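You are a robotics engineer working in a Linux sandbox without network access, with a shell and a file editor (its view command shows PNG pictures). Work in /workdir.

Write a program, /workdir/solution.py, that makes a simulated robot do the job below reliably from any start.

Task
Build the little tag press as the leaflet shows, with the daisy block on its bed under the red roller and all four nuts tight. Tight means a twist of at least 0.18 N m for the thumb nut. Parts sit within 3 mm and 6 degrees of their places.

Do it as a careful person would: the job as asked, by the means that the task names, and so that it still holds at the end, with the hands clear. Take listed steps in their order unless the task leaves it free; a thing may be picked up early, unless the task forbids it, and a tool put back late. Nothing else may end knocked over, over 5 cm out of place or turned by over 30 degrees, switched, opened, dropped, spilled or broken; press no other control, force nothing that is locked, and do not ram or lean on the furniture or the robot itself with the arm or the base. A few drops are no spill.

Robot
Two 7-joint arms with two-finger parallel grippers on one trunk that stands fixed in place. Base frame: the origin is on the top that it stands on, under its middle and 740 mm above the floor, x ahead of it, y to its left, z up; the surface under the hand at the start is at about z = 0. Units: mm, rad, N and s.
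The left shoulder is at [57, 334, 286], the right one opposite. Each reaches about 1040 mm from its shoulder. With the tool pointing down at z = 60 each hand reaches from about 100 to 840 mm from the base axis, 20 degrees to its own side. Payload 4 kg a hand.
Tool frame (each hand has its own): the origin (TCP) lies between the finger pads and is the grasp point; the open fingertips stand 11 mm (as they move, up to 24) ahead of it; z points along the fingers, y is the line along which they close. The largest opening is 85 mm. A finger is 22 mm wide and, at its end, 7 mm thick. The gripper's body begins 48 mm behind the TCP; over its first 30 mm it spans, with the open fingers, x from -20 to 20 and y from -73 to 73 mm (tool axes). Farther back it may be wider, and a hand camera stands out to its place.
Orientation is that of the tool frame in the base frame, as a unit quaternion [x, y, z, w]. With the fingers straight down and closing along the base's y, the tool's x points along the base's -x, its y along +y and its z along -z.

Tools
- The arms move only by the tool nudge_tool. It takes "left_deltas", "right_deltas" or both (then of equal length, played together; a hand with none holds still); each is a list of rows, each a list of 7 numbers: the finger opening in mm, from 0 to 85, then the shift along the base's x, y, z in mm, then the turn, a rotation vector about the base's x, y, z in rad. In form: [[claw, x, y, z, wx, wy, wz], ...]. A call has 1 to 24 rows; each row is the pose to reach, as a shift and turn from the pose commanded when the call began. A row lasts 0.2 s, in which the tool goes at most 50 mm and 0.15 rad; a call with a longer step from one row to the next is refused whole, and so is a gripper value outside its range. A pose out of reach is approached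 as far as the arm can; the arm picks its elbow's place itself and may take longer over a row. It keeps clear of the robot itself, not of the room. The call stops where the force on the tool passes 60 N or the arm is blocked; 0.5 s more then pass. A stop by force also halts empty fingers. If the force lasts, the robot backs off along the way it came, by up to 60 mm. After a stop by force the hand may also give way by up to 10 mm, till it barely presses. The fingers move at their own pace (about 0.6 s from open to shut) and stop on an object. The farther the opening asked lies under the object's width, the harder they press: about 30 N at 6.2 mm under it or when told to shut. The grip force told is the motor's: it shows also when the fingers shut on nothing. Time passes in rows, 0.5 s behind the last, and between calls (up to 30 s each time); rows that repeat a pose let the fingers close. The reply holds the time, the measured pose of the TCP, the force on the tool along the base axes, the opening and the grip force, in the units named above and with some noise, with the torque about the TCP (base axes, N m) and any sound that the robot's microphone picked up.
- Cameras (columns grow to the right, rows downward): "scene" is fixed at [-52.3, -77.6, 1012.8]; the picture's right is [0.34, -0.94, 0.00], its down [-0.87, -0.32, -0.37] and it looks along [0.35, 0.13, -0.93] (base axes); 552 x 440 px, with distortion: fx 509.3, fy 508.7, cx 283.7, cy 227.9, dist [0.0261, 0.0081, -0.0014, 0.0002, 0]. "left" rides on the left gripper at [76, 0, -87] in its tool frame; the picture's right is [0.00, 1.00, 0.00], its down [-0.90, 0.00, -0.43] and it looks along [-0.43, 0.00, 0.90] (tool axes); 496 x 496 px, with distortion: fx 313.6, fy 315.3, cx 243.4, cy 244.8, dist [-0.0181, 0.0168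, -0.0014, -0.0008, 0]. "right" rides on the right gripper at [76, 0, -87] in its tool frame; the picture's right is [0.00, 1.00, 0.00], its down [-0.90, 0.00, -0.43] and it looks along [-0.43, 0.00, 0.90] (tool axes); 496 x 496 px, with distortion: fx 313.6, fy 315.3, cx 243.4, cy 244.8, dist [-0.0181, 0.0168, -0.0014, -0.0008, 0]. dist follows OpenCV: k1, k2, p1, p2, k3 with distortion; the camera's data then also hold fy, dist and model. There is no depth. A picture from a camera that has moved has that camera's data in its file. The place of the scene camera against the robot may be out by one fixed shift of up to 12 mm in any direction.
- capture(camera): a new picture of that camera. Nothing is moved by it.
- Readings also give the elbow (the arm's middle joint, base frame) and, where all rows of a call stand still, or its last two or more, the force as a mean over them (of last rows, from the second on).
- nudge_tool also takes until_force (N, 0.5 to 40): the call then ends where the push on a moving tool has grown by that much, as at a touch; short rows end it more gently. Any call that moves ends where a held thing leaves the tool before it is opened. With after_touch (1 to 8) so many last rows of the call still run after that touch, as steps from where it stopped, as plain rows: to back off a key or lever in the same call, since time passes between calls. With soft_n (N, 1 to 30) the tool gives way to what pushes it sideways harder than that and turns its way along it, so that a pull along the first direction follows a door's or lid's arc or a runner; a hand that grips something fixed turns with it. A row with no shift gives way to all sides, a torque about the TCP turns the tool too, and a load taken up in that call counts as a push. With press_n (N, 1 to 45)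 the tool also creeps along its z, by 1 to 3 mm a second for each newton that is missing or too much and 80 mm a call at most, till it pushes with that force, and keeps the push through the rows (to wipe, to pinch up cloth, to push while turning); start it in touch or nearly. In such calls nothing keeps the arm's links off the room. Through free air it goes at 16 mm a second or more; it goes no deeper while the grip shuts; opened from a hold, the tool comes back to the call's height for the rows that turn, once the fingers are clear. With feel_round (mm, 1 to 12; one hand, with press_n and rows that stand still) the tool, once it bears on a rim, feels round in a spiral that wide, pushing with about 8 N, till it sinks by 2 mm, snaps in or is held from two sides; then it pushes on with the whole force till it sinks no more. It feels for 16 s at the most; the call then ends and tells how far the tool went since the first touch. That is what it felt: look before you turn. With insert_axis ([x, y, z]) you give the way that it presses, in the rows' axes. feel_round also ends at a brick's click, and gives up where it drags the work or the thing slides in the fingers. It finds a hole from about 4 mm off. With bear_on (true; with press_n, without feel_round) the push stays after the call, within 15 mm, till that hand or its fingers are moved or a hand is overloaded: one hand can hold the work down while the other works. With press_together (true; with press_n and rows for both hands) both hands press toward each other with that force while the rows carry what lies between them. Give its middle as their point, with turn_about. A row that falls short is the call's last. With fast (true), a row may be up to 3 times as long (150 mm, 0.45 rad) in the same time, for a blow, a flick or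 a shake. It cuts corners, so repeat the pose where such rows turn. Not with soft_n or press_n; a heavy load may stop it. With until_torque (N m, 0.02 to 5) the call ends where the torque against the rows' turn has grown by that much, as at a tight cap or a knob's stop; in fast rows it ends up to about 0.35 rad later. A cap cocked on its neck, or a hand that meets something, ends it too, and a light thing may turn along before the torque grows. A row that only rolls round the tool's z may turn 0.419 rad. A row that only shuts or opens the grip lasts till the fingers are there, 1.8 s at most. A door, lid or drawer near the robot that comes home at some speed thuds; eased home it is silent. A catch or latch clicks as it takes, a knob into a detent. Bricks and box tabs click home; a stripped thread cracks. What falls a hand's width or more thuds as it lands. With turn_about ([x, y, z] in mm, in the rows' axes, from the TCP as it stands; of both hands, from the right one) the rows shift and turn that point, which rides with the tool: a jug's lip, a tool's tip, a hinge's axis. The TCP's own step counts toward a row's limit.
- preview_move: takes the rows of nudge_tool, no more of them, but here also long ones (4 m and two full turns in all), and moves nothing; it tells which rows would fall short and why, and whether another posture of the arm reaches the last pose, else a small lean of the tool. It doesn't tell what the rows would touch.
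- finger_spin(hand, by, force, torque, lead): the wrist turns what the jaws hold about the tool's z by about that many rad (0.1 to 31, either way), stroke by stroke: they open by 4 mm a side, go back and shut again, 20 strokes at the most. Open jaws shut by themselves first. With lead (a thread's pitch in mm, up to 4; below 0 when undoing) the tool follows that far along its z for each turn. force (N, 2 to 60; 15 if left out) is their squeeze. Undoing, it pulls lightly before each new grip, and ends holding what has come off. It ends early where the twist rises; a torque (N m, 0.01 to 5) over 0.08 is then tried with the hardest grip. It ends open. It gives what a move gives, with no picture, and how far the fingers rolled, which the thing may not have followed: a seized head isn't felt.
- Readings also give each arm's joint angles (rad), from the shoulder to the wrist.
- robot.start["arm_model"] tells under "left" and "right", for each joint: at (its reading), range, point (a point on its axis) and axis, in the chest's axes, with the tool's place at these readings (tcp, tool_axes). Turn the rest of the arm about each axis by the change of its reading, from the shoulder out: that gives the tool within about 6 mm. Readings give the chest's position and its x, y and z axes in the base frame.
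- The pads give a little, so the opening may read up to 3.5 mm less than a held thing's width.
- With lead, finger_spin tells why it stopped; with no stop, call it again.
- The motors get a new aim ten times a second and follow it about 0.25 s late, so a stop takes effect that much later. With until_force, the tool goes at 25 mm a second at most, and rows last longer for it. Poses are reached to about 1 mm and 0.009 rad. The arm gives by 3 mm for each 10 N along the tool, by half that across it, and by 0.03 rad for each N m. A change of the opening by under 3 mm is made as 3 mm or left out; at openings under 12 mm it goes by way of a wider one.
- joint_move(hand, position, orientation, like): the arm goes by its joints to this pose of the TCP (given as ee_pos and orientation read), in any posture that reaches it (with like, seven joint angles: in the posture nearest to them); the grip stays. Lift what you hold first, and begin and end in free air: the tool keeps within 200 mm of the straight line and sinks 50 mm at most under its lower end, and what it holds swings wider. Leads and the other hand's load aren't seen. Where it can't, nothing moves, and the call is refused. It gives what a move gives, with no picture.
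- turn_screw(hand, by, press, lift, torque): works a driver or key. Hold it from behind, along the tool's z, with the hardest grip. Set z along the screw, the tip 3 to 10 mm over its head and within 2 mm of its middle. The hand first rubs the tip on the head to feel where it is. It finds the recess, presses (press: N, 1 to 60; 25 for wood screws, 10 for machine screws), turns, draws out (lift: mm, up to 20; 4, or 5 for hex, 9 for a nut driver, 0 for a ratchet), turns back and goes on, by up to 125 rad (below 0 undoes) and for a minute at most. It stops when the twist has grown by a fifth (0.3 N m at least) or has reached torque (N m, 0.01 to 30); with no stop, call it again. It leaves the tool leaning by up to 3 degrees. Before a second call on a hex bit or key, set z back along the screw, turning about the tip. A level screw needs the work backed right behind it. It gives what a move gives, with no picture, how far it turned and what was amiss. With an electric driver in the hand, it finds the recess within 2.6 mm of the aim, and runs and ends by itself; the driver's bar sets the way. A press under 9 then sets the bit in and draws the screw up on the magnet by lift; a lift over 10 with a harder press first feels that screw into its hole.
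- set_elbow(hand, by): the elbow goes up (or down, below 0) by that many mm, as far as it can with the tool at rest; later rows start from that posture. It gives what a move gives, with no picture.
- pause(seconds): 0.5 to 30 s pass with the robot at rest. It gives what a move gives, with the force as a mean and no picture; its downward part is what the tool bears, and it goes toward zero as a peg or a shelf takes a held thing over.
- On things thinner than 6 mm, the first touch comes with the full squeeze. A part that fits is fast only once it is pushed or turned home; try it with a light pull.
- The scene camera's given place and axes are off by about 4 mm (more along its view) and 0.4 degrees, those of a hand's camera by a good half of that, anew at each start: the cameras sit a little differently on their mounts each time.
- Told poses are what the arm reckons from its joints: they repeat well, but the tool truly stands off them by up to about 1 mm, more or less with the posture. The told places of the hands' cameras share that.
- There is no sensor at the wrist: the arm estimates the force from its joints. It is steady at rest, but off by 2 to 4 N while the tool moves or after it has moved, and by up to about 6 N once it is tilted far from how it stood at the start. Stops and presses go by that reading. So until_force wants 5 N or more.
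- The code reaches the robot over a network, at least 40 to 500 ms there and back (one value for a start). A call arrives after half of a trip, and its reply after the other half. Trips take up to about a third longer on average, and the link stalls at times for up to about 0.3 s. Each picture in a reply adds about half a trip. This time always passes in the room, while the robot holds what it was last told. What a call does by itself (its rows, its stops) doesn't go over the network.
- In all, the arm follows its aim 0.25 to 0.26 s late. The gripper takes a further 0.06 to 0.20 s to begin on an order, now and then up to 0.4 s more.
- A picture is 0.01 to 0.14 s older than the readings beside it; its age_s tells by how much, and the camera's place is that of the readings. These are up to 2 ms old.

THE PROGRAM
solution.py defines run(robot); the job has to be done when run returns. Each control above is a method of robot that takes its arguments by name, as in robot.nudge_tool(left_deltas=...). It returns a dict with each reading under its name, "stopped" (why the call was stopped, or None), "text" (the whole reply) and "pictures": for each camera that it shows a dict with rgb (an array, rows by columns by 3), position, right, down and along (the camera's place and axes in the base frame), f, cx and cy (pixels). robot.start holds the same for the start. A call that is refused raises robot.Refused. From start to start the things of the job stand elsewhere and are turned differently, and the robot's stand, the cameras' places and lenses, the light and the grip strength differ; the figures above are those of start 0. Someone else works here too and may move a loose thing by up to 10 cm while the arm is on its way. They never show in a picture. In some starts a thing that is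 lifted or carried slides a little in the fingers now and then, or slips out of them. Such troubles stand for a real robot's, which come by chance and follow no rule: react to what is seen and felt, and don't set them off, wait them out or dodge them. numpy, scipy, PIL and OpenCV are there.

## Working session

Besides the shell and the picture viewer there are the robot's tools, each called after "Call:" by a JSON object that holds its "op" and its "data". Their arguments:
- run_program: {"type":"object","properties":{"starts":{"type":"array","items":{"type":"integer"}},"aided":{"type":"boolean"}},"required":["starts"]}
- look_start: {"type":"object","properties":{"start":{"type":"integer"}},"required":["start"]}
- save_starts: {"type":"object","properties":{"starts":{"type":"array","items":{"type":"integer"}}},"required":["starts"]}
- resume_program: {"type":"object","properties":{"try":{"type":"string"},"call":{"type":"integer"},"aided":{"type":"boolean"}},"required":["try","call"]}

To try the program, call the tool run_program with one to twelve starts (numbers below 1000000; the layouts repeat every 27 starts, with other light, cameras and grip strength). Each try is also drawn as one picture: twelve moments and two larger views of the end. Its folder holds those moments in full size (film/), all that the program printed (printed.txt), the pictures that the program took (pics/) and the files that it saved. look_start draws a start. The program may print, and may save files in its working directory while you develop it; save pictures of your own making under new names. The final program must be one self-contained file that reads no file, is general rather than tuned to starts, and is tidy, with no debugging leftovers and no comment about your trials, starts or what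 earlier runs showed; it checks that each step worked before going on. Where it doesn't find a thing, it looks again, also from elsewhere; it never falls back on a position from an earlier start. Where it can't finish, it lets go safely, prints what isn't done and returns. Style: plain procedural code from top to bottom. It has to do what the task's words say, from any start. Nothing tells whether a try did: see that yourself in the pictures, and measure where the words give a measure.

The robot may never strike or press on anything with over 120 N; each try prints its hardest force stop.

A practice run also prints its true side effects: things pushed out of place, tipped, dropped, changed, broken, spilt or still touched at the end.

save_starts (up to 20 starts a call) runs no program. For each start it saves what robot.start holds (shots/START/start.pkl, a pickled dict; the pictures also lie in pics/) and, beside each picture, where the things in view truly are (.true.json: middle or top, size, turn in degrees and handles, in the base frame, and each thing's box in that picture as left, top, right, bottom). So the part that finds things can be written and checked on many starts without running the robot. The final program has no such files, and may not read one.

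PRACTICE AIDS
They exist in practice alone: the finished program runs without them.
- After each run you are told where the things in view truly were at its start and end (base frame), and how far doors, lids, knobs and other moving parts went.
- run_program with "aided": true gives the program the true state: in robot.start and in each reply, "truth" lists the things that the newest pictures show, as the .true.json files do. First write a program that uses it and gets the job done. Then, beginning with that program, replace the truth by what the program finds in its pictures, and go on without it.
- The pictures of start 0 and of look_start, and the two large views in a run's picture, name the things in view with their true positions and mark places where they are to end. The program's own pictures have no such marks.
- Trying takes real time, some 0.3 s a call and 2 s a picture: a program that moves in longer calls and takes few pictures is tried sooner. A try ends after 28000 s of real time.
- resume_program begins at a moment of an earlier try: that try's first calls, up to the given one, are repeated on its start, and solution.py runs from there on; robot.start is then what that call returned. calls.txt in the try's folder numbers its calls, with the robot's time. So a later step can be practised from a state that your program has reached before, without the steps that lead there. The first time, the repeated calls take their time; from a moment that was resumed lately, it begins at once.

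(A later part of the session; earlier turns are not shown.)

```bash
cd /workdir; cat src/f_room.py src/g_grips.py
```

```text
# ---------------------------------------------------------------- keeping clear of things

# The hand behind its fingers, as boxes in the tool frame (x, y and z ranges), mirrored in y.
HAND_BOXES = [((-41, 41), (0, 41), (-160, -72)), ((-58, 0), (0, 23), (-123, -82)), ((0, 103), (0, 19), (-118, -80)),
              ((0, 88), (0, 48), (-181, -132)), ((-49, 49), (0, 49), (-350, -160))]
LINK_RADIUS = 52

# The columns under the shoulders, as spheres, with the margin that the robot keeps from them for open fingers.
COLUMNS = np.array([(60, a * 330, z, 59) for a in BOTH for z in range(0, 330, 20)], float)


def place_of(part):
    return part["pose"] if part["seat"] is None else state["press"] @ part["seat"]


def press_things(but=None):
    built = [part for part in state["parts"] if part["seat"] is not None and part is not but]
    return [(MODELS["base"], state["press"])] + [(MODELS[part["kind"]], place_of(part)) for part in built]


def loose_things(but=None):
    loose = [part for part in state["parts"] if part["seat"] is None and part["pose"] is not None and part is not but]
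    return [(MODELS[part["kind"]], part["pose"]) for part in loose]


def tallest_loose_part():
    """How high the loose parts reach; one that isn't found yet may stand anywhere."""
    held = state["plan"]["part"] if state["load"] else None
    loose = [part for part in state["parts"] if part["seat"] is None and part is not held]
    return max([30] + [apply(pose() if part["pose"] is None else part["pose"], MODELS[part["kind"]]["corners"])[:, 2].max()
                       for part in loose])


def known_things(but=None):
    return press_things(but) + loose_things(but) + state["fixed"]


def parked(hand):
    return pointing_down(250, SIDE[hand] * 600, 430, SIDE[hand] * 3.6)


def obstacles(hand, things):
    """Spheres (x, y, z, radius) that cover these things and the other arm, which is parked while this one moves."""
    other = HANDS[hand == "left"]
    tool = parked(other)
    joints = [shoulder(other), postures(other, tool)[1][0], apply(tool, (0, 0, -WRIST)), apply(tool, (0, 0, -60))]
    arm = np.vstack([np.linspace(start, end, 10) for start, end in zip(joints, joints[1:])])
    points = np.vstack([state["fence"], *(apply(frame, shape["cloud"]) for shape, frame in things)])
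    spheres = np.vstack([np.c_[points, np.full(len(points), 0.5)], np.c_[arm, np.repeat((60, 60, 105), 10)]])
    return spheres, cKDTree(points)


def around(room, point, reach):
    """The spheres of a room that may lie within reach of a point."""
    spheres, tree = room
    return np.vstack([spheres[tree.query_ball_point(point, reach, return_sorted=False)], spheres[tree.n:]])


@functools.cache
def hand_boxes(opening):
    inner, tip = opening / 2, fingertip(opening)
    boxes = np.array([((-11, 11), (inner, inner + 7.5), (tip - 38, tip)),
                      ((-14, 14), (inner, inner + 21), (tip - 55, tip - 22)),
                      ((-21, 21), (0, min(74, inner + 48)), (-100, tip - 52)), *HAND_BOXES])
    return boxes.mean(2), (boxes[..., 1] - boxes[..., 0]) / 2


def box_gap(points, radii, middles, halves):
    """How near these spheres come to these boxes."""
    outside = np.maximum(np.abs(points[:, None] - middles) - halves, 0)
    return (np.sqrt((outside ** 2).sum(2)) - radii[:, None]).min(initial=30.0)


def hand_gap(tool, spheres, boxes):
    local = (spheres[:, :3] - tool[:3, 3]) @ tool[:3, :3]
    local[:, 1] = np.abs(local[:, 1])
    near = np.all(np.abs(local - (20, 0, -160)) < (110, 105, 220) + spheres[:, 3:], axis=1)
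    return box_gap(local[near], spheres[near, 3], *boxes)


def lowest(tools, opening):
    """The height of the hand's lowest corner, for each tool pose."""
    middles, halves = hand_boxes(opening)
    slopes = tools[..., 2, :3]
    corners = slopes[..., [0, 2]] @ middles[:, [0, 2]].T - np.abs(slopes[..., 1:2]) * middles[:, 1] - np.abs(slopes) @ halves.T
    return tools[..., 2, 3] + corners.min(-1)


def part_gap(kind, frame, room):
    shape = MODELS[kind]
    spheres = around(room, apply(frame, shape["middle"]), shape["radius"] + 30)
    local = (spheres[:, :3] - frame[:3, 3]) @ frame[:3, :3]
    return box_gap(local, spheres[:, 3], shape["middle"][None], shape["half"][None])


def clearance(hand, tool, elbow, opening, room, load=None):
    """How near the hand, the forearm and a load (its kind, and its pose in the tool frame) come to anything."""
    root, wrist = shoulder(hand), apply(tool, (0, 0, -WRIST))
    upper_arm = [[*(root + part * (elbow - root)), LINK_RADIUS] for part in (0.2, 0.4, 0.6)]
    spheres = np.vstack([around(room, apply(tool, (0, 0, -160)), 225), upper_arm])
    gripper = [half[:3] for half in hand_boxes(85)]
    gap = min(hand_gap(tool, spheres, hand_boxes(opening)), hand_gap(tool, COLUMNS, gripper))
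    spheres = around(room, (elbow + wrist) / 2, 200)
    along = np.clip((spheres[:, :3] - elbow) @ (wrist - elbow) / FOREARM ** 2, 0, 1)[:, None]
    apart = np.linalg.norm(spheres[:, :3] - elbow - along * (wrist - elbow), axis=1) - spheres[:, 3] - LINK_RADIUS
    return min(gap, apart.min(), part_gap(load[0], tool @ load[1], room) if load else gap)


def underside(tools, opening, load):
    """The height of the lowest point of the hand and its load."""
    heights = lowest(tools, opening)
    if load is None:
        return heights
    corners = apply(load[1], MODELS[load[0]]["corners"])
    return np.minimum(heights, tools[..., 2, 3] + (tools[..., 2, :3] @ corners.T).min(-1))


def way_grid(hand, start, goal):
    """Tool poses by progress, height and sidestep: the tool circles its shoulder and turns as its wrist allows."""
    root, ends = shoulder(hand)[:2], (start, goal)
    offsets = np.array([end[:2, 3] for end in ends]) - root
    radii, bearings = np.linalg.norm(offsets, axis=1), np.arctan2(offsets[:, 1], offsets[:, 0])
    tilts = [Rotation.align_vectors([end[:3, 2]], [-UP])[0] for end in ends]
    yaws = [yaw_of(tilt.inv().as_matrix() @ end[:3, :3]) for tilt, end in zip(tilts, ends)]
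    roll = postures(hand, goal)[0][0, 6] - reading(hand, "joint angles")[6]
    expected = bearings[1] - bearings[0] - SIDE[hand] * roll
    turn = expected + wrap(yaws[1] - yaws[0] - expected)
    length = np.hypot(radii[1] - radii[0], radii.max() * (bearings[1] - bearings[0]))
    parts = np.linspace(0, 1, 3 + int(max(length / 25, abs(turn) / 0.18, (tilts[0].inv() * tilts[1]).magnitude() / 0.08)))
    leans = np.outer(1 - parts, tilts[0].as_rotvec()) + np.outer(parts, tilts[1].as_rotvec())
    headings = Rotation.from_rotvec(np.outer(yaws[0] + parts * turn, UP)) * Rotation.from_rotvec((PI, 0, 0))
    grid = np.tile(np.eye(4), (len(parts), len(WAY_HEIGHTS), len(WAY_SIDES), 1, 1))
    grid[..., :3, :3] = (Rotation.from_rotvec(leans) * headings).as_matrix()[:, None, None]
    radius = np.interp(parts, (0, 1), radii)[:, None, None] + WAY_SIDES
    bearing = np.interp(parts, (0, 1), bearings)[:, None, None]
    grid[..., 0, 3], grid[..., 1, 3] = root[0] + radius * np.cos(bearing), root[1] + radius * np.sin(bearing)
    grid[..., 2, 3] = WAY_HEIGHTS[:, None]
    return grid


def find_way(hand, start, goal, opening, load=None):
    """A clear way between two tool poses, high enough to pass over any loose part but no higher, or None."""
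    room, grid = obstacles(hand, known_things()), way_grid(hand, start, goal)
    shape, grid = grid.shape[:3], grid.reshape(-1, 4, 4)
    first, last = (np.ravel_multi_index((step, np.abs(WAY_HEIGHTS - end[2, 3]).argmin(), np.abs(WAY_SIDES).argmin()), shape)
                   for step, end in ((0, start), (shape[0] - 1, goal)))
    grid[first], grid[last] = start, goal
    _, elbows, slack = postures(hand, grid)
    heights = underside(grid, opening, load)
    floor = 14 + tallest_loose_part()
    tolls = 1 + heights / (100 if load else 400) + 20 * np.maximum(0.25 - slack, 0)
    usable = (slack > min(0.05, slack[first], slack[last]) - 0.01) & (heights > min(8, heights[first] - 1))
    nodes, links = np.indices(shape).reshape(3, -1).T, []
    for shift in itertools.product((0, 1), (-1, 0, 1), (-1, 0, 1)):
        source = np.flatnonzero(usable & np.all((nodes + shift >= 0) & (nodes + shift < shape), axis=1))
        target = np.ravel_multi_index((nodes[source] + shift).T, shape)
        too_low = (np.minimum(heights[source], heights[target]) < floor) & bool(shift[0] or shift[2])
        links.append(np.array([np.linalg.norm(shift) * (tolls[target] + 12 * too_low), source, target])[:, usable[target]])
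    lengths, source, target = np.hstack(links)
    graph = csr_matrix((lengths, (source.astype(int), target.astype(int))), (len(grid), len(grid)))
    to_go = dijkstra(graph.T, indices=last)
    gap_at = functools.cache(lambda node: clearance(hand, grid[node], elbows[node], opening, room, load))
    for margin in (22, 10, 3):
        needed = np.min([gap_at(end) - 1 + margin / 220 * np.linalg.norm(grid[:, :3, 3] - grid[end, :3, 3], axis=1)
                         for end in (first, last)], axis=0).clip(0, margin)
        nodes = cheapest_nodes(graph, to_go, first, last, lambda node: gap_at(node) > needed[node])
        if nodes:
            return list(grid[nodes])
    return None


def cheapest_nodes(graph, to_go, first, last, is_clear):
    """An A* search that tests a node for room only when it comes to it."""
    queue, came_from, tried = [(0.0, 0.0, first, None)], {}, set()
    while queue and last not in came_from:
        _, cost, node, previous = heapq.heappop(queue)
        if node in tried or np.isinf(to_go[node]):
            continue
        tried.add(node)
        if node in (first, last) or is_clear(node):
            came_from[node] = previous
            span = slice(graph.indptr[node], graph.indptr[node + 1])
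            for new, length in zip(graph.indices[span].tolist(), graph.data[span].tolist()):
                if new not in tried:
                    heapq.heappush(queue, (cost + length + 1.4 * to_go[new], cost + length, new, node))
    nodes = [last] if last in came_from else []
    while nodes and nodes[-1] != first:
        nodes.append(came_from[nodes[-1]])
    return nodes[::-1]


WAY_HEIGHTS = np.arange(30.0, 500, 22)
WAY_SIDES = np.arange(-250.0, 301, 25)


# ---------------------------------------------------------------- choosing grips

X, Y = np.eye(3)[:2]
SPOKES = [np.array([c, s, 0]) for c, s in circle(12)[:6]]

# The leaflet's steps: the kind of part and its seats in the base plate's frame.
STEPS = [
    ("frame", [flat(0, b * STUD[1], 0, 17) for b in BOTH]),
    ("steel", [flat(0, 0, PI / 2, 37)]),
    ("bed", [flat(0, 0, 0, 52)]),
    ("daisy", [flat(0, 0, 0, 62)]),
    ("bearing", [flat(0, b * STUD[1], 0, 47) for b in BOTH]),
    ("rubber", [flat(0, 0, PI / 2, 96)]),
    ("pressure", [flat(0, b * STUD[1], 0, 97.5) for b in BOTH]),
    ("bar", [flat(0, b * STUD[1], 0, 117) for b in BOTH]),
    ("nut", [flat(a * STUD[0], b * STUD[1], 0, 127) for a, b in ((1, 1), (-1, -1), (1, -1), (-1, 1))]),
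]

# The height of a part's origin at which it begins to engage with the press.
ENTRY = {"frame": 138, "steel": 123, "bed": 60, "daisy": 66, "bearing": 117, "rubber": 123, "pressure": 117,
         "bar": 138, "nut": 138}

# Grips from above that leave the fingers room on the press: closing line, width, where the fingertips are,
# how far above its seat the part has to be let go, and a cost for a weak hold.
SEAT_GRIPS = {
    "frame": [(X, 74, (0, 0, 75), 0, 0)], "steel": [(Y, 29, (0, 0, -10), 0, 0)], "rubber": [(Y, 32, (0, 0, -10), 0, 0)],
    "bed": [*((Y, 56, (a * 66, 0, 1.5), 5, 0) for a in BOTH), *((Y, 56, (a * 81, 0, 1.5), 0, 9) for a in BOTH),
            (X, 57, (0, 0, 10.7), 0, 14)],
    "daisy": [(X, 50, (0, 0, 6), 0, 0)], "bearing": [(Y, 22, (0, 0, 36), 0, 0)],
    "pressure": [(Y, 22, (0, 0, 10.5), 3.5, 0)], "bar": [(Y, 16, (0, 0, 2), 0, 0)],
    "nut": [(spoke, 26, (0, 0, 4), 5, 0) for spoke in SPOKES],
}

# Pinches that serve from any side, to fetch a part or to stand it up: closing line, width and the point held.
PINCHES = {
    "frame": [(X, 74, (0, 0, 62)), (X, 74, (0, 0, 80)), (Y, 16, (24, 0, 85)), (Y, 16, (-24, 0, 85))],
    "steel": [(Y, 29, (0, 0, 0))], "rubber": [(Y, 32, (0, 0, 0))],
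    "bed": [(Y, 56, (x, 0, 5)) for x in (0, -30, 30)], "daisy": [(X, 50, (0, 0, 8)), (Y, 38, (0, 0, 8))],
    "bearing": [(Y, 22, (0, 0, 28)), (X, 30, (0, 0, 28))], "pressure": [(Y, 22, (0, 0, 10)), (X, 30, (0, 0, 10))],
    "bar": [(Y, 16, (0, 0, 5)), (X, 74, (0, 0, 5))], "nut": [(spoke, 26, (0, 0, 10)) for spoke in SPOKES],
}

# The sides on which a part can lie, besides its foot.
SIDES_DOWN = {"frame": [(0, 1, 0.06), X], "steel": [], "rubber": [], "bed": [UP], "daisy": [UP, X, Y],
              "bearing": [Y, X, UP], "pressure": [Y, X, UP], "bar": [Y], "nut": [UP, Y]}

# The height of a roller's axis on the wooden rest.
ON_REST = {"steel": 21, "rubber": 21.7}

BACK_OFF = 70
RELAY_COST = 25


def resting_poses(kind, or_on_rest=False):
    turns = [pose(turn=Rotation.align_vectors([-UP], [down])[0].as_rotvec()) for down in (-UP, *SIDES_DOWN[kind])]
    rests = [raised(turn, -apply(turn, MODELS[kind]["corners"])[:, 2].min()) for turn in turns]
    return rests + [pose(ON_REST[kind] * UP)] if or_on_rest and kind in ON_REST else rests


def brought_to_rest(kind, frame):
    """A fitted pose without the turns that a symmetric part can't show, and exactly at rest where it nearly is."""
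    shape, turn = MODELS[kind], frame[:3, :3]
    if kind in ON_REST:
        side = unit(np.cross(UP, turn[:, 0]))
        turn = np.column_stack([turn[:, 0], side, np.cross(turn[:, 0], side)])
    elif kind == "nut":
        side = unit(np.cross(UP, turn[:, 2] + 1e-6 * X))
        turn = np.column_stack([side, np.cross(turn[:, 2], side), turn[:, 2]])
    elif kind == "bar" and turn[2, 2] < 0:
        turn = turn * (1, -1, -1)
    frame = pose(apply(frame, shape["middle"]), Rotation.from_matrix(turn).as_rotvec()) @ pose(-shape["middle"])
    for rest, a in itertools.product(resting_poses(kind, True), BOTH):
        tilt = np.cross(turn @ (rest[2, :3] * (a, a, 1)), UP)
        level = turn[2] @ (rest[2, :3] * (a, a, 1)) > np.cos(min(0.14, 3 / shape["radius"]))
        middle, height = apply(frame, shape["middle"]), apply(rest, shape["middle"])[2]
        if level and abs(middle[2] - height) < 3:
            return pose((*middle[:2], height), tilt) @ pose(-middle) @ frame
    return frame


def stands_upright(part):
    """Whether a part stands as it is to sit in the press."""
    return part["pose"][2, 2] > np.cos(0.03)


def grip_pose(closing, approach, width, tips):
    result = pose(tips - fingertip(width) * approach)
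    result[:3, :3] = np.column_stack([np.cross(closing, approach), closing, approach])
    return result


@functools.cache
def grips(kind):
    """All grips on a kind of part: tool poses in its frame, widths, costs, and letting-go heights (-1: no seat grip)."""
    rows = [(grip_pose(a * closing, -UP, width, np.array(tips)), width, cost, above)
            for closing, width, tips, above, cost in SEAT_GRIPS[kind] for a in BOTH]
    angles = np.radians(np.add.outer((0, 90, 180, 270), (0, 10, 20, 35, 45, 55, 70, 80))).ravel()
    body = np.pad(MODELS[kind]["cloud"], ((0, 0), (0, 1)))
    for (closing, width, point), a, angle, depth in itertools.product(PINCHES[kind], BOTH, angles, (-4, -1, 2, 5, 10)):
        approach = apply(pose(turn=closing * angle), -UP)
        grip = grip_pose(a * closing, approach, width, point + depth * approach)
        if hand_gap(grip, body, [half[2:] for half in hand_boxes(width)]) > 4:
            off_centre = np.linalg.norm(point - MODELS[kind]["middle"])
            rows.append((grip, width, 3 + 0.7 * max(0, 7 - depth) + 0.12 * off_centre, -1))
    return [np.array(column) for column in zip(*rows)]


def backed_off(tool, length=BACK_OFF):
    return tool @ pose((0, 0, -length))


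def open_width(width):
    return min(85, width + 13)


def strain(hand, *tools):
    """A cost for how near these poses bring the arm to its limits; infinite where one is out of reach."""
    slack = np.min([postures(hand, each)[2] for each in tools], axis=0)
    return np.where(slack > 0.04, 30 * np.maximum(0.3 - slack, 0) + 2 * np.maximum(0.6 - slack, 0), np.inf)


def reach_costs(kind, place):
    """For each hand and grip, the cost of using it on a part at this place, not counting things in the way."""
    poses, widths, base_costs, _ = grips(kind)
    tools, costs = place @ poses, np.full((len(HANDS), len(poses)), np.inf)
    tilt = np.arccos(np.clip(-tools[:, 2, 2], -1, 1))
    usable = (tilt < 1.03) & (np.abs(tools[:, 2, 1]) < 0.45)
    for width in np.unique(widths):
        usable[widths == width] &= lowest(tools[widths == width], width) > 0.9
    for row, hand in enumerate(HANDS if usable.any() else ()):
        some = tools[usable]
        costs[row, usable] = (base_costs + 5 * tilt)[usable] + strain(hand, some, backed_off(some), raised(some, 40))
    return costs


def grip_gap(hand, tool, width, room):
    """The least clearance of the hand on its way in to a grip and up from it."""
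    tools = np.array([*(backed_off(tool, length) for length in (0, 15, 40, BACK_OFF)), tool, raised(tool, 30)])
    gaps = []
    for each, elbow, opening in zip(tools, postures(hand, tools)[1], [open_width(width)] * 4 + [width] * 2):
        gaps.append(clearance(hand, each, elbow, opening, room))
        if gaps[-1] < 0.3:
            break
    return min(gaps)


def seat_choices(hand, kind, seat, in_hand):
    """The equal ways round in which a held part can go into its seat, as (cost, seat), the best first."""
    turns = 12 if kind == "nut" else 2
    seats = np.array([seat @ flat(0, 0, 2 * PI * k / turns) for k in range(turns)])
    tools = state["press"] @ seats @ inverse(in_hand)
    costs = strain(hand, tools, raised(tools, max(ENTRY[kind], 130) + 30 - seat[2, 3]))
    room = obstacles(hand, state["fixed"])
    gaps = np.array([clearance(hand, tool, elbow, 85, room) for tool, elbow in zip(tools, postures(hand, tools)[1])])
    costs += np.where(gaps > 8, 0.2 * np.maximum(30 - gaps, 0), np.inf)
    return [(costs[k], seats[k]) for k in np.argsort(costs) if np.isfinite(costs[k])]


def relay_places(part, place):
    """Poses on a few bare spots of the table, well apart, in which a part can be set down."""
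    shape = MODELS[part["kind"]]
    points = np.vstack([apply(frame, thing["cloud"])[:, :2] for thing, frame in known_things(part)])
    free = np.minimum(state["bare"], cKDTree(points).query(GROUND[..., :2], distance_upper_bound=100)[0])
    spots = GROUND[::4, ::4][free[::4, ::4] > 20]
    stands = [flat(0, 0, yaw) @ pose(-apply(rest, shape["middle"]) * (1, 1, 0)) @ rest for yaw in np.arange(12) * PI / 6
              for rest in resting_poses(part["kind"]) if rest[2, 2] > place[2, 2] - 0.97]
    footprints = [np.unique(np.round(apply(stand, shape["cloud"]) * (0.1, 0.1, 0)), axis=0) * 10 for stand in stands]
    rooms = np.array([free[cell_of(spots[:, None] + footprint)].min(1) for footprint in footprints])
    costs = np.linalg.norm(spots - state["press"][:3, 3], axis=1) + 0.5 * np.linalg.norm(spots - place[:3, 3], axis=1)
    costs += 4 * np.maximum(200 - spots[:, 0], 0) - 5 * np.minimum(rooms, 70).mean(0)
    costs[rooms.max(0) < 15] = np.inf
    left, right = (np.maximum(np.abs(np.linalg.norm((spots - shoulder(hand))[:, :2], axis=1) - 470) - 170, 0)
                   for hand in HANDS)
    places = []
    for awkward in (left + right, left, left + right, right) * 3:
        k = np.argmin(costs + 4 * awkward)
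        if np.isfinite(costs[k]):
            places += [pose(spots[k]) @ stand for stand, room in zip(stands, rooms[:, k]) if room >= 15]
            costs[np.linalg.norm(spots - spots[k], axis=1) < 80] = np.inf
    return places


def cheapest_chain(costs, seat_costs, direct):
    """The cheapest way from place 0 to the seat, as its cost and its (place, grip) pairs.

    costs holds, for each place, the cost of each grip there; seat_costs that of seating with each grip.
    Unless direct, the part is set down at least once.
    """
    value = seat_costs
    for _ in range(4):
        to_go = (costs + value).min(1) + RELAY_COST
        to_go[0] = np.inf
        by_table = (costs + to_go[:, None]).min(0)
        value = np.minimum(seat_costs, by_table)
    totals = costs[0] + (value if direct else by_table)
    chain = [(0, totals.argmin())]
    while len(chain) < 12:
        grip = chain[-1][1]
        if seat_costs[grip] <= by_table[grip] and (direct or len(chain) > 1):
            break
        place = (costs[:, grip] + to_go).argmin()
        chain += [(place, grip), (place, (costs[place] + value).argmin())]
    return totals.min(), chain


def finished_press():
    return [(MODELS[kind], state["press"] @ seat) for kind, seats in STEPS for seat in seats]


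def seating_costs(kind, seat):
    """For each hand and grip, the cost of putting a part into this seat with it. With no seat, any grip will do."""
    poses, _, _, heights = grips(kind)
    if seat is None:
        return np.zeros(len(HANDS) * len(poses))
    return np.array([min([cost for cost, _ in seat_choices(hand, kind, seat, inverse(grip))], default=np.inf)
                     if height >= 0 else np.inf for hand in HANDS for grip, height in zip(poses, heights)])


def plan_grip(part, seat, relay=False, direct=True, in_the_way=()):
    """How best to take a part and, where it can't go straight to its seat, where to set it down. Or None."""
    kind = part["kind"]
    poses, widths, _, heights = grips(kind)
    places = [part["pose"], *(relay_places(part, part["pose"]) if relay else ())]
    rooms = [{hand: obstacles(hand, [*known_things(part), *more]) for hand in HANDS} for more in (in_the_way, finished_press())]
    seat_costs = seating_costs(kind, seat)
    costs = np.array([reach_costs(kind, place).ravel() for place in places])
    checked = np.zeros(costs.shape, bool)
    for hand, tool in part["failed"]:
        alike = np.linalg.norm(((places[0] @ poses - tool) * (60, 60, 60, 0.3))[:, :3], axis=(1, 2)) < 12
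        costs[0].reshape(len(HANDS), -1)[HANDS.index(hand), alike] += 12
    while True:
        total, chain = cheapest_chain(costs, seat_costs, direct)
        unchecked = [link for link in chain if not checked[link]]
        if np.isinf(total) or not unchecked:
            break
        if len(places) > 1 and not checked[0].any():
            unchecked = [(0, grip) for grip in np.flatnonzero(np.isfinite(costs[0]))]
        for place, grip in unchecked:
            hand, k = HANDS[grip // len(poses)], grip % len(poses)
            gap = grip_gap(hand, places[place] @ poses[k], widths[k], rooms[min(place, 1)][hand])
            costs[place, grip] += 0.8 * max(12 - gap, 0) if gap > (5 if place else 0.3) else np.inf
            costs[place, grip] += 1.5 * (place == 0 and hand != state["hand"])
            checked[place, grip] = True
    if np.isinf(total):
        return None
    row, k = divmod(chain[0][1], len(poses))
    return {"cost": total, "part": part, "from": places[0], "relay": places[chain[1][0]] if len(chain) > 1 else None,
            "hand": HANDS[row], "grip": poses[k], "width": widths[k], "let go": heights[k]}
```

```bash
cd /workdir; cat src/h_search.py
```

```text
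# ---------------------------------------------------------------- getting about and looking round

KIT = {"frame": 2, "rubber": 1, "steel": 1, "bed": 1, "daisy": 1, "bearing": 2, "nut": 4, "pressure": 2, "bar": 2}
LOOKOUTS = [(330, 120, 430, 3.14), (520, 60, 400, -0.2), (600, 330, 380, 0.1), (330, 400, 430, 0.2)]
FURNITURE_HEIGHT = 320
SURE = 0.31
LEVEL_STARTS = [flat(x, y, yaw) for x, y, yaw in itertools.product((0, -3.5, 3.5), (0, -3.5, 3.5), (0, -0.04, 0.04))]


def load_pose():
    return tool_pose(state["hand"]) @ state["load"][1]


def follow(hand, goal):
    start = tool_pose(hand)
    if np.linalg.norm((goal - start)[:2, 3]) < 12 and np.linalg.norm(turn_between(start, goal)) < 0.25:
        return move(hand, [goal])
    opening = round(reading(hand, "opening") if state["load"] else state["claw"][hand])
    way = find_way(hand, start, goal, opening, state["load"])
    note("way", hand, way and len(way), way and max(tool[2, 3] for tool in way))  #DEV
    return way is not None and move(hand, way[1:])


def aloft(hand, tool):
    """An easy pose high above this one."""
    root = shoulder(hand)[:2]
    offset = tool[:2, 3] - root
    upright = Rotation.align_vectors([-UP], [tool[:3, 2]])[0].as_matrix() @ tool[:3, :3]
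    place = root + unit(offset) * np.clip(np.linalg.norm(offset), 300, 560)
    return pointing_down(*place, 410, yaw_of(upright) + PI)


def travel(hand, goal):
    """Takes a hand, and what it holds, to a pose by a clear way. Tells whether it came there."""
    if hand != state["hand"]:
        if not travel(state["hand"], parked(state["hand"])):
            raise Unfinished("one arm can't make way for the other")
        state["hand"] = hand
    if follow(hand, goal):
        return True
    if state["reply"]["stopped"]:
        return False
    note("by the joints")  #DEV
    return follow(hand, aloft(hand, tool_pose(hand))) and swing_to(hand, aloft(hand, goal)) and follow(hand, goal)


def scenery(but=None):
    """The known things that can hide others from a camera: the press first, the load last."""
    held = [(MODELS[state["load"][0]], load_pose())] if state["load"] else []
    return press_things(but) + loose_things(but) + state["fixed"][:1] + held


def viewpoints(point, away, seen_from):
    """Hands and tool poses whose camera looks at a point from that far, the best first."""
    choices = []
    for hand in [state["hand"]] if state["load"] else HANDS:
        room = obstacles(hand, known_things())
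        for yaw, lean in itertools.product(np.arange(12) * PI / 6, (0, -0.3, 0.3)):
            tool = pointing_down(0, 0, 0, yaw) @ pose(turn=(0, lean, 0))
            eye = point - away * tool[:3, :3] @ unit(MOUNT[:3, 2] - 0.12 * MOUNT[:3, 1])
            tool[:3, 3] = eye - tool[:3, :3] @ MOUNT[:3, 3]
            cost = strain(hand, tool)[0] + 4 * (hand != state["hand"]) + 3 * abs(lean)
            cost += np.linalg.norm(turn_between(tool_pose(hand), tool))
            cost += sum(12 * max(0, 1 - np.linalg.norm(eye - other) / (0.7 * away)) for other in seen_from)
            if np.isfinite(cost) and clearance(hand, tool, postures(hand, tool)[1][0], 85, room, state["load"]) > 20:
                choices.append((cost + 6 * hidden(point[None] + 15 * UP, eye, scenery())[0], hand, tool))
    return [choice[1:] for choice in sorted(choices, key=lambda choice: choice[0])]


def look_at(point, away, count, earlier=()):
    """Pictures of a place, each from a side that the others don't show."""
    views = []
    for _ in range(count):
        seen_from = [view["camera"][:3, 3] for view in [*earlier, *views]]
        for hand, tool in viewpoints(np.array(point, float), away, seen_from)[:3]:
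            if not state["load"]:
                state["claw"][hand] = 85
            if travel(hand, tool):
                views.append(look(hand))
                break
    return views


def survey():
    """Pictures of the whole table from both hands, which begin high up and end parked."""
    views = []
    for hand in HANDS[::-1]:
        lookouts = [pointing_down(x, SIDE[hand] * y, z, SIDE[hand] * yaw) for x, y, z, yaw in LOOKOUTS]
        views += [look(hand) for tool in [*lookouts, parked(hand)] if swing_to(hand, tool)]
        if distance(tool_pose(hand), parked(hand)) > 15:
            raise Unfinished("an arm can't be parked")
    return views


def mount_cameras(views):
    """Measures how each camera sits on its hand, and corrects these views by it."""
    for hand in HANDS:
        own = [view for view in views if view["hand"] == hand]
        mounts = [mount for mount, _ in sorted(map(calibrate, own), key=lambda entry: -entry[1])[:3]]
        state["mount"][hand] = min(mounts, key=lambda mount: sum(distance(mount, other) for other in mounts))
        note("mount", hand, [mount[:3, 3].round(2).tolist() for mount in mounts])  #DEV
        for view in own:
            view["camera"] = view["tool"] @ state["mount"][hand]


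def map_table(views):
    """Notes the table's outline. Returns where the table shows bare."""
    bare = cv2.morphologyEx(np.uint8(seen_through(views, GROUND) > 0), cv2.MORPH_OPEN, np.ones((5, 5), np.uint8))
    _, labels, boxes, _ = cv2.connectedComponentsWithStats(bare)
    outline = np.zeros_like(bare)
    cv2.fillConvexPoly(outline, cv2.convexHull(cv2.findNonZero(np.uint8(labels == 1 + boxes[1:, 4].argmax()))), 1)
    state["table"] = outline > 0
    return bare > 0


def fence_off(leaflet):
    """Points that stand for any furniture round the table, but for the side that the leaflet is read from."""
    places = GROUND[::5, ::5].reshape(-1, 3)
    inside = GROUND[state["table"]]
    beyond, nearest = cKDTree(inside).query(places)
    outside = (beyond > 25) & (unit(places - inside[nearest]) @ leaflet[:3, 0] > -0.85)
    walls = [places[outside & (beyond < 60)] + height * UP for height in range(0, FURNITURE_HEIGHT, 25)]
    return np.vstack([*walls, places[outside] + FURNITURE_HEIGHT * UP])


def on_table(place):
    return -60 < place[0] < 1000 and abs(place[1]) < 720 and state["table"][cell_of(place)]


def before_leaflet(place):
    ahead, aside, _ = apply(inverse(state["fixed"][0][1]), place)
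    return on_table(place) and (ahead < 0 or ahead < 260 and abs(aside) > 210)


def find_kit(views):
    """Finds the base, the leaflet and the parts, and notes how much bare table there is round each place."""
    bare = map_table(views)
    bases = best_sightings(views, "base", [pose()], wanted=on_table)
    if not bases:
        raise Unfinished("the base isn't to be seen")
    state["press"] = bases[0][1]
    leaflet = find_leaflet(views, state["press"])
    state["fence"] = fence_off(leaflet)
    state["fixed"] = [(MODELS["leaflet"], leaflet), (MODELS["stand"], pose()), (MODELS["easels"], leaflet)]
    for kind, count in KIT.items():
        found = best_sightings(views, kind, [pose((0, 0, ON_REST.get(kind, 0)))], scenery(), before_leaflet)
        note("found", kind, [(round(merit, 2), vec(frame)[[0, 1, 5]].round().tolist()) for merit, frame in found[:count + 1]])  #DEV
        places = [frame for merit, frame in found if merit > 0.7 * SURE][:count]
        state["parts"] += [{"kind": kind, "pose": frame, "seat": None, "failed": []}
                           for frame in places + [None] * (count - len(places))]
        for frame in places:
            bare |= np.linalg.norm(GROUND[..., :2] - frame[:2, 3], axis=2) < MODELS[kind]["radius"] + 15
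    rollers = [part["pose"] for part in state["parts"] if part["kind"] in ON_REST and part["pose"] is not None]
    if len(rollers) == 2 and distance(*rollers) < 80:
        state["fixed"].append((MODELS["rest"], flat(*np.mean(rollers, 0)[:2, 3], yaw_of(rollers[0]))))
    bare &= apply(inverse(leaflet), GROUND)[..., 0] < 200
    state["bare"] = CELL * cv2.distanceTransform(np.pad(np.uint8(bare), 1), cv2.DIST_L2, 5)[1:-1, 1:-1]


def first_look():
    for hand in HANDS:
        move(hand, [raised(tool_pose(hand), 400 - tool_pose(hand)[2, 3])])
    if not swing_to("left", parked("left")):
        raise Unfinished("an arm can't be parked")
    views = survey()
    mount_cameras(views)
    find_kit(views)
    if not measure_press(look_at(state["press"][:3, 3], 280, 1)):
        find_press()


def confirm(view, part):
    """Measures a loose part again. Tells whether the picture shows it where it was thought to be."""
    kind, others = part["kind"], scenery(part)
    colours = colour_map(view, kind)
    guesses = [part["pose"], slide_onto_colour(view, colours, kind, part["pose"])[1]]
    frame, share = max((settle(view, kind, guess, others, 3) for guess in guesses), key=lambda entry: entry[1])
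    middle = pose(apply(frame, MODELS[kind]["middle"]), yaw_of(frame) * UP)
    guesses = [middle @ start @ inverse(middle) @ frame for start in LEVEL_STARTS]
    frame, share = max((settle(view, kind, guess, others, 1.5) for guess in guesses), key=lambda entry: entry[1])
    frame, share = settle(view, kind, frame, others, 1.5)
    match = colour_match(view, colours, kind, frame)
    note("confirm", kind, vec(inverse(part["pose"]) @ frame), share, match)  #DEV
    keep("confirm", view, [(kind, frame)])  #DEV
    if share + 0.3 * match < 0.52:
        return False
    part["pose"] = frame
    return True


def things_near(point, reach):
    return [(shape, frame) for shape, frame in known_things()
            if shape is not MODELS["easels"] and np.linalg.norm(apply(frame, shape["cloud"]) - point, axis=1).min() < reach]


def identify(views, kind, place, guesses):
    """The pose of a part that these close pictures show near a place, lying in any way, or None."""
    others, middle = things_near(place, 170), MODELS[kind]["middle"]
    resting = best_sightings(views, kind, resting_poses(kind, True), scenery(), lambda spot: np.linalg.norm(spot - place) < 80)
    guesses = [frame @ pose(middle, flip * X) @ pose(-middle)
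               for frame in [*guesses, *(frame for _, frame in resting[:3])] for flip in (0, PI)]
    volume, corner, clumps = coloured_places(views, kind, place, 112, others)
    for clump in sorted(clumps[:4], key=lambda clump: np.linalg.norm(clump - place))[:2]:
        guesses += poses_in_volume(volume, corner, kind, clump)
    twins = [apply(frame, middle) for shape, frame in others if shape is MODELS[kind]]
    frames = [brought_to_rest(kind, fit_freely(views, kind, frame, others)) for frame in guesses]
    rated = [(*evidence(views, kind, frame, others), frame) for frame in frames
             if all(np.linalg.norm(apply(frame, middle) - twin) > 12 for twin in twins)]
    rated.sort(key=lambda entry: -entry[0])
    note("identify", kind, len(guesses), [(round(e), round(c, 2), vec(frame).round().tolist()) for e, c, frame in rated[:3]])  #DEV
    for view in views: keep("identify", view, [(kind, rated[0][2])] if rated else [])  #DEV
    return next((frame for _, certainty, frame in rated if certainty > 0.55), None)


def hunt(part, near=None, guesses=()):
    """Looks for a part that isn't where it was: round a place first, then over the whole table, then on the press."""
    kind, views, checked = part["kind"], [], []
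    middle, press = MODELS[kind]["middle"], state["press"][:3, 3]
    part["pose"] = None
    for centre, away in [(near, 300), (near, 420)] * (near is not None) + [(None, 0), (press, 330)]:
        if centre is None:
            state["claw"].update(left=85, right=85)
            views += survey() if travel(state["hand"], parked(state["hand"])) else []
        else:
            views += look_at((*centre[:2], 20), away, 2 if away == 300 else 3, views)
        found = best_sightings(views, kind, resting_poses(kind, True), scenery(), before_leaflet)[:2]
        clumps = [] if centre is None else coloured_places(views, kind, centre, 220, things_near(centre, 330))[2]
        places = [apply(frame, middle) for merit, frame in found if merit > 1.5 * SURE]
        places += [apply(frame, middle) for frame in guesses] + [clump for clump in clumps if before_leaflet(clump)][:2]
        places += [apply(frame, middle) for merit, frame in found if merit > 0.5 * SURE]
        note("hunt", kind, away, [(round(merit, 2), vec(frame).round().tolist()) for merit, frame in found], np.array(clumps[:3]).tolist())  #DEV
        for place in places:
            if all(np.linalg.norm(place - other) > 35 for other in checked):
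                checked.append(place)
                close = look_at(place, 220, 3)
                if np.linalg.norm((place - press)[:2]) < 130:
                    measure_press(close)
                    guesses = [*guesses, *(state["press"] @ seat for seat in dict(STEPS)[kind])]
                part["pose"] = identify(close, kind, place, guesses) if len(close) > 1 else None
                if part["pose"] is not None:
                    part["failed"] = []
                    return
    raise Unfinished(f"a {NAMES[kind]} can't be found")


def measure_press(views):
    """Measures the press again. Tells whether the pictures show it about where it was thought to be."""
    things, spread = press_things(), (3, 3, 0.1, 1e-4, 1e-4, 0.03)
    share, motion = best_fit(views, things, LEVEL_STARTS, spread, state["press"], scenery()[len(things):], 0.6)
    frame = motion @ state["press"]
    note("press", vec(inverse(state["press"]) @ frame), share)  #DEV
    keep("press", views[0], [("base", frame)])  #DEV
    if share > 0.4:
        state["press"] = flat(*frame[:2, 3], yaw_of(frame))
    return share > 0.4


def find_press():
    """Looks for the press where it isn't found in its place."""
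    views, old = [], state["press"]
    for _ in range(3):
        views += look_at(old[:3, 3], 400, 1, views)
        for _, frame in best_sightings(views, "base", [pose()], wanted=before_leaflet)[:3]:
            state["press"] = frame if abs(wrap(yaw_of(frame) - yaw_of(old))) < PI / 2 else frame @ flat(0, 0, PI)
            if measure_press(views[-1:]):
                return
        state["press"] = old
    raise Unfinished("the press can't be found")
```

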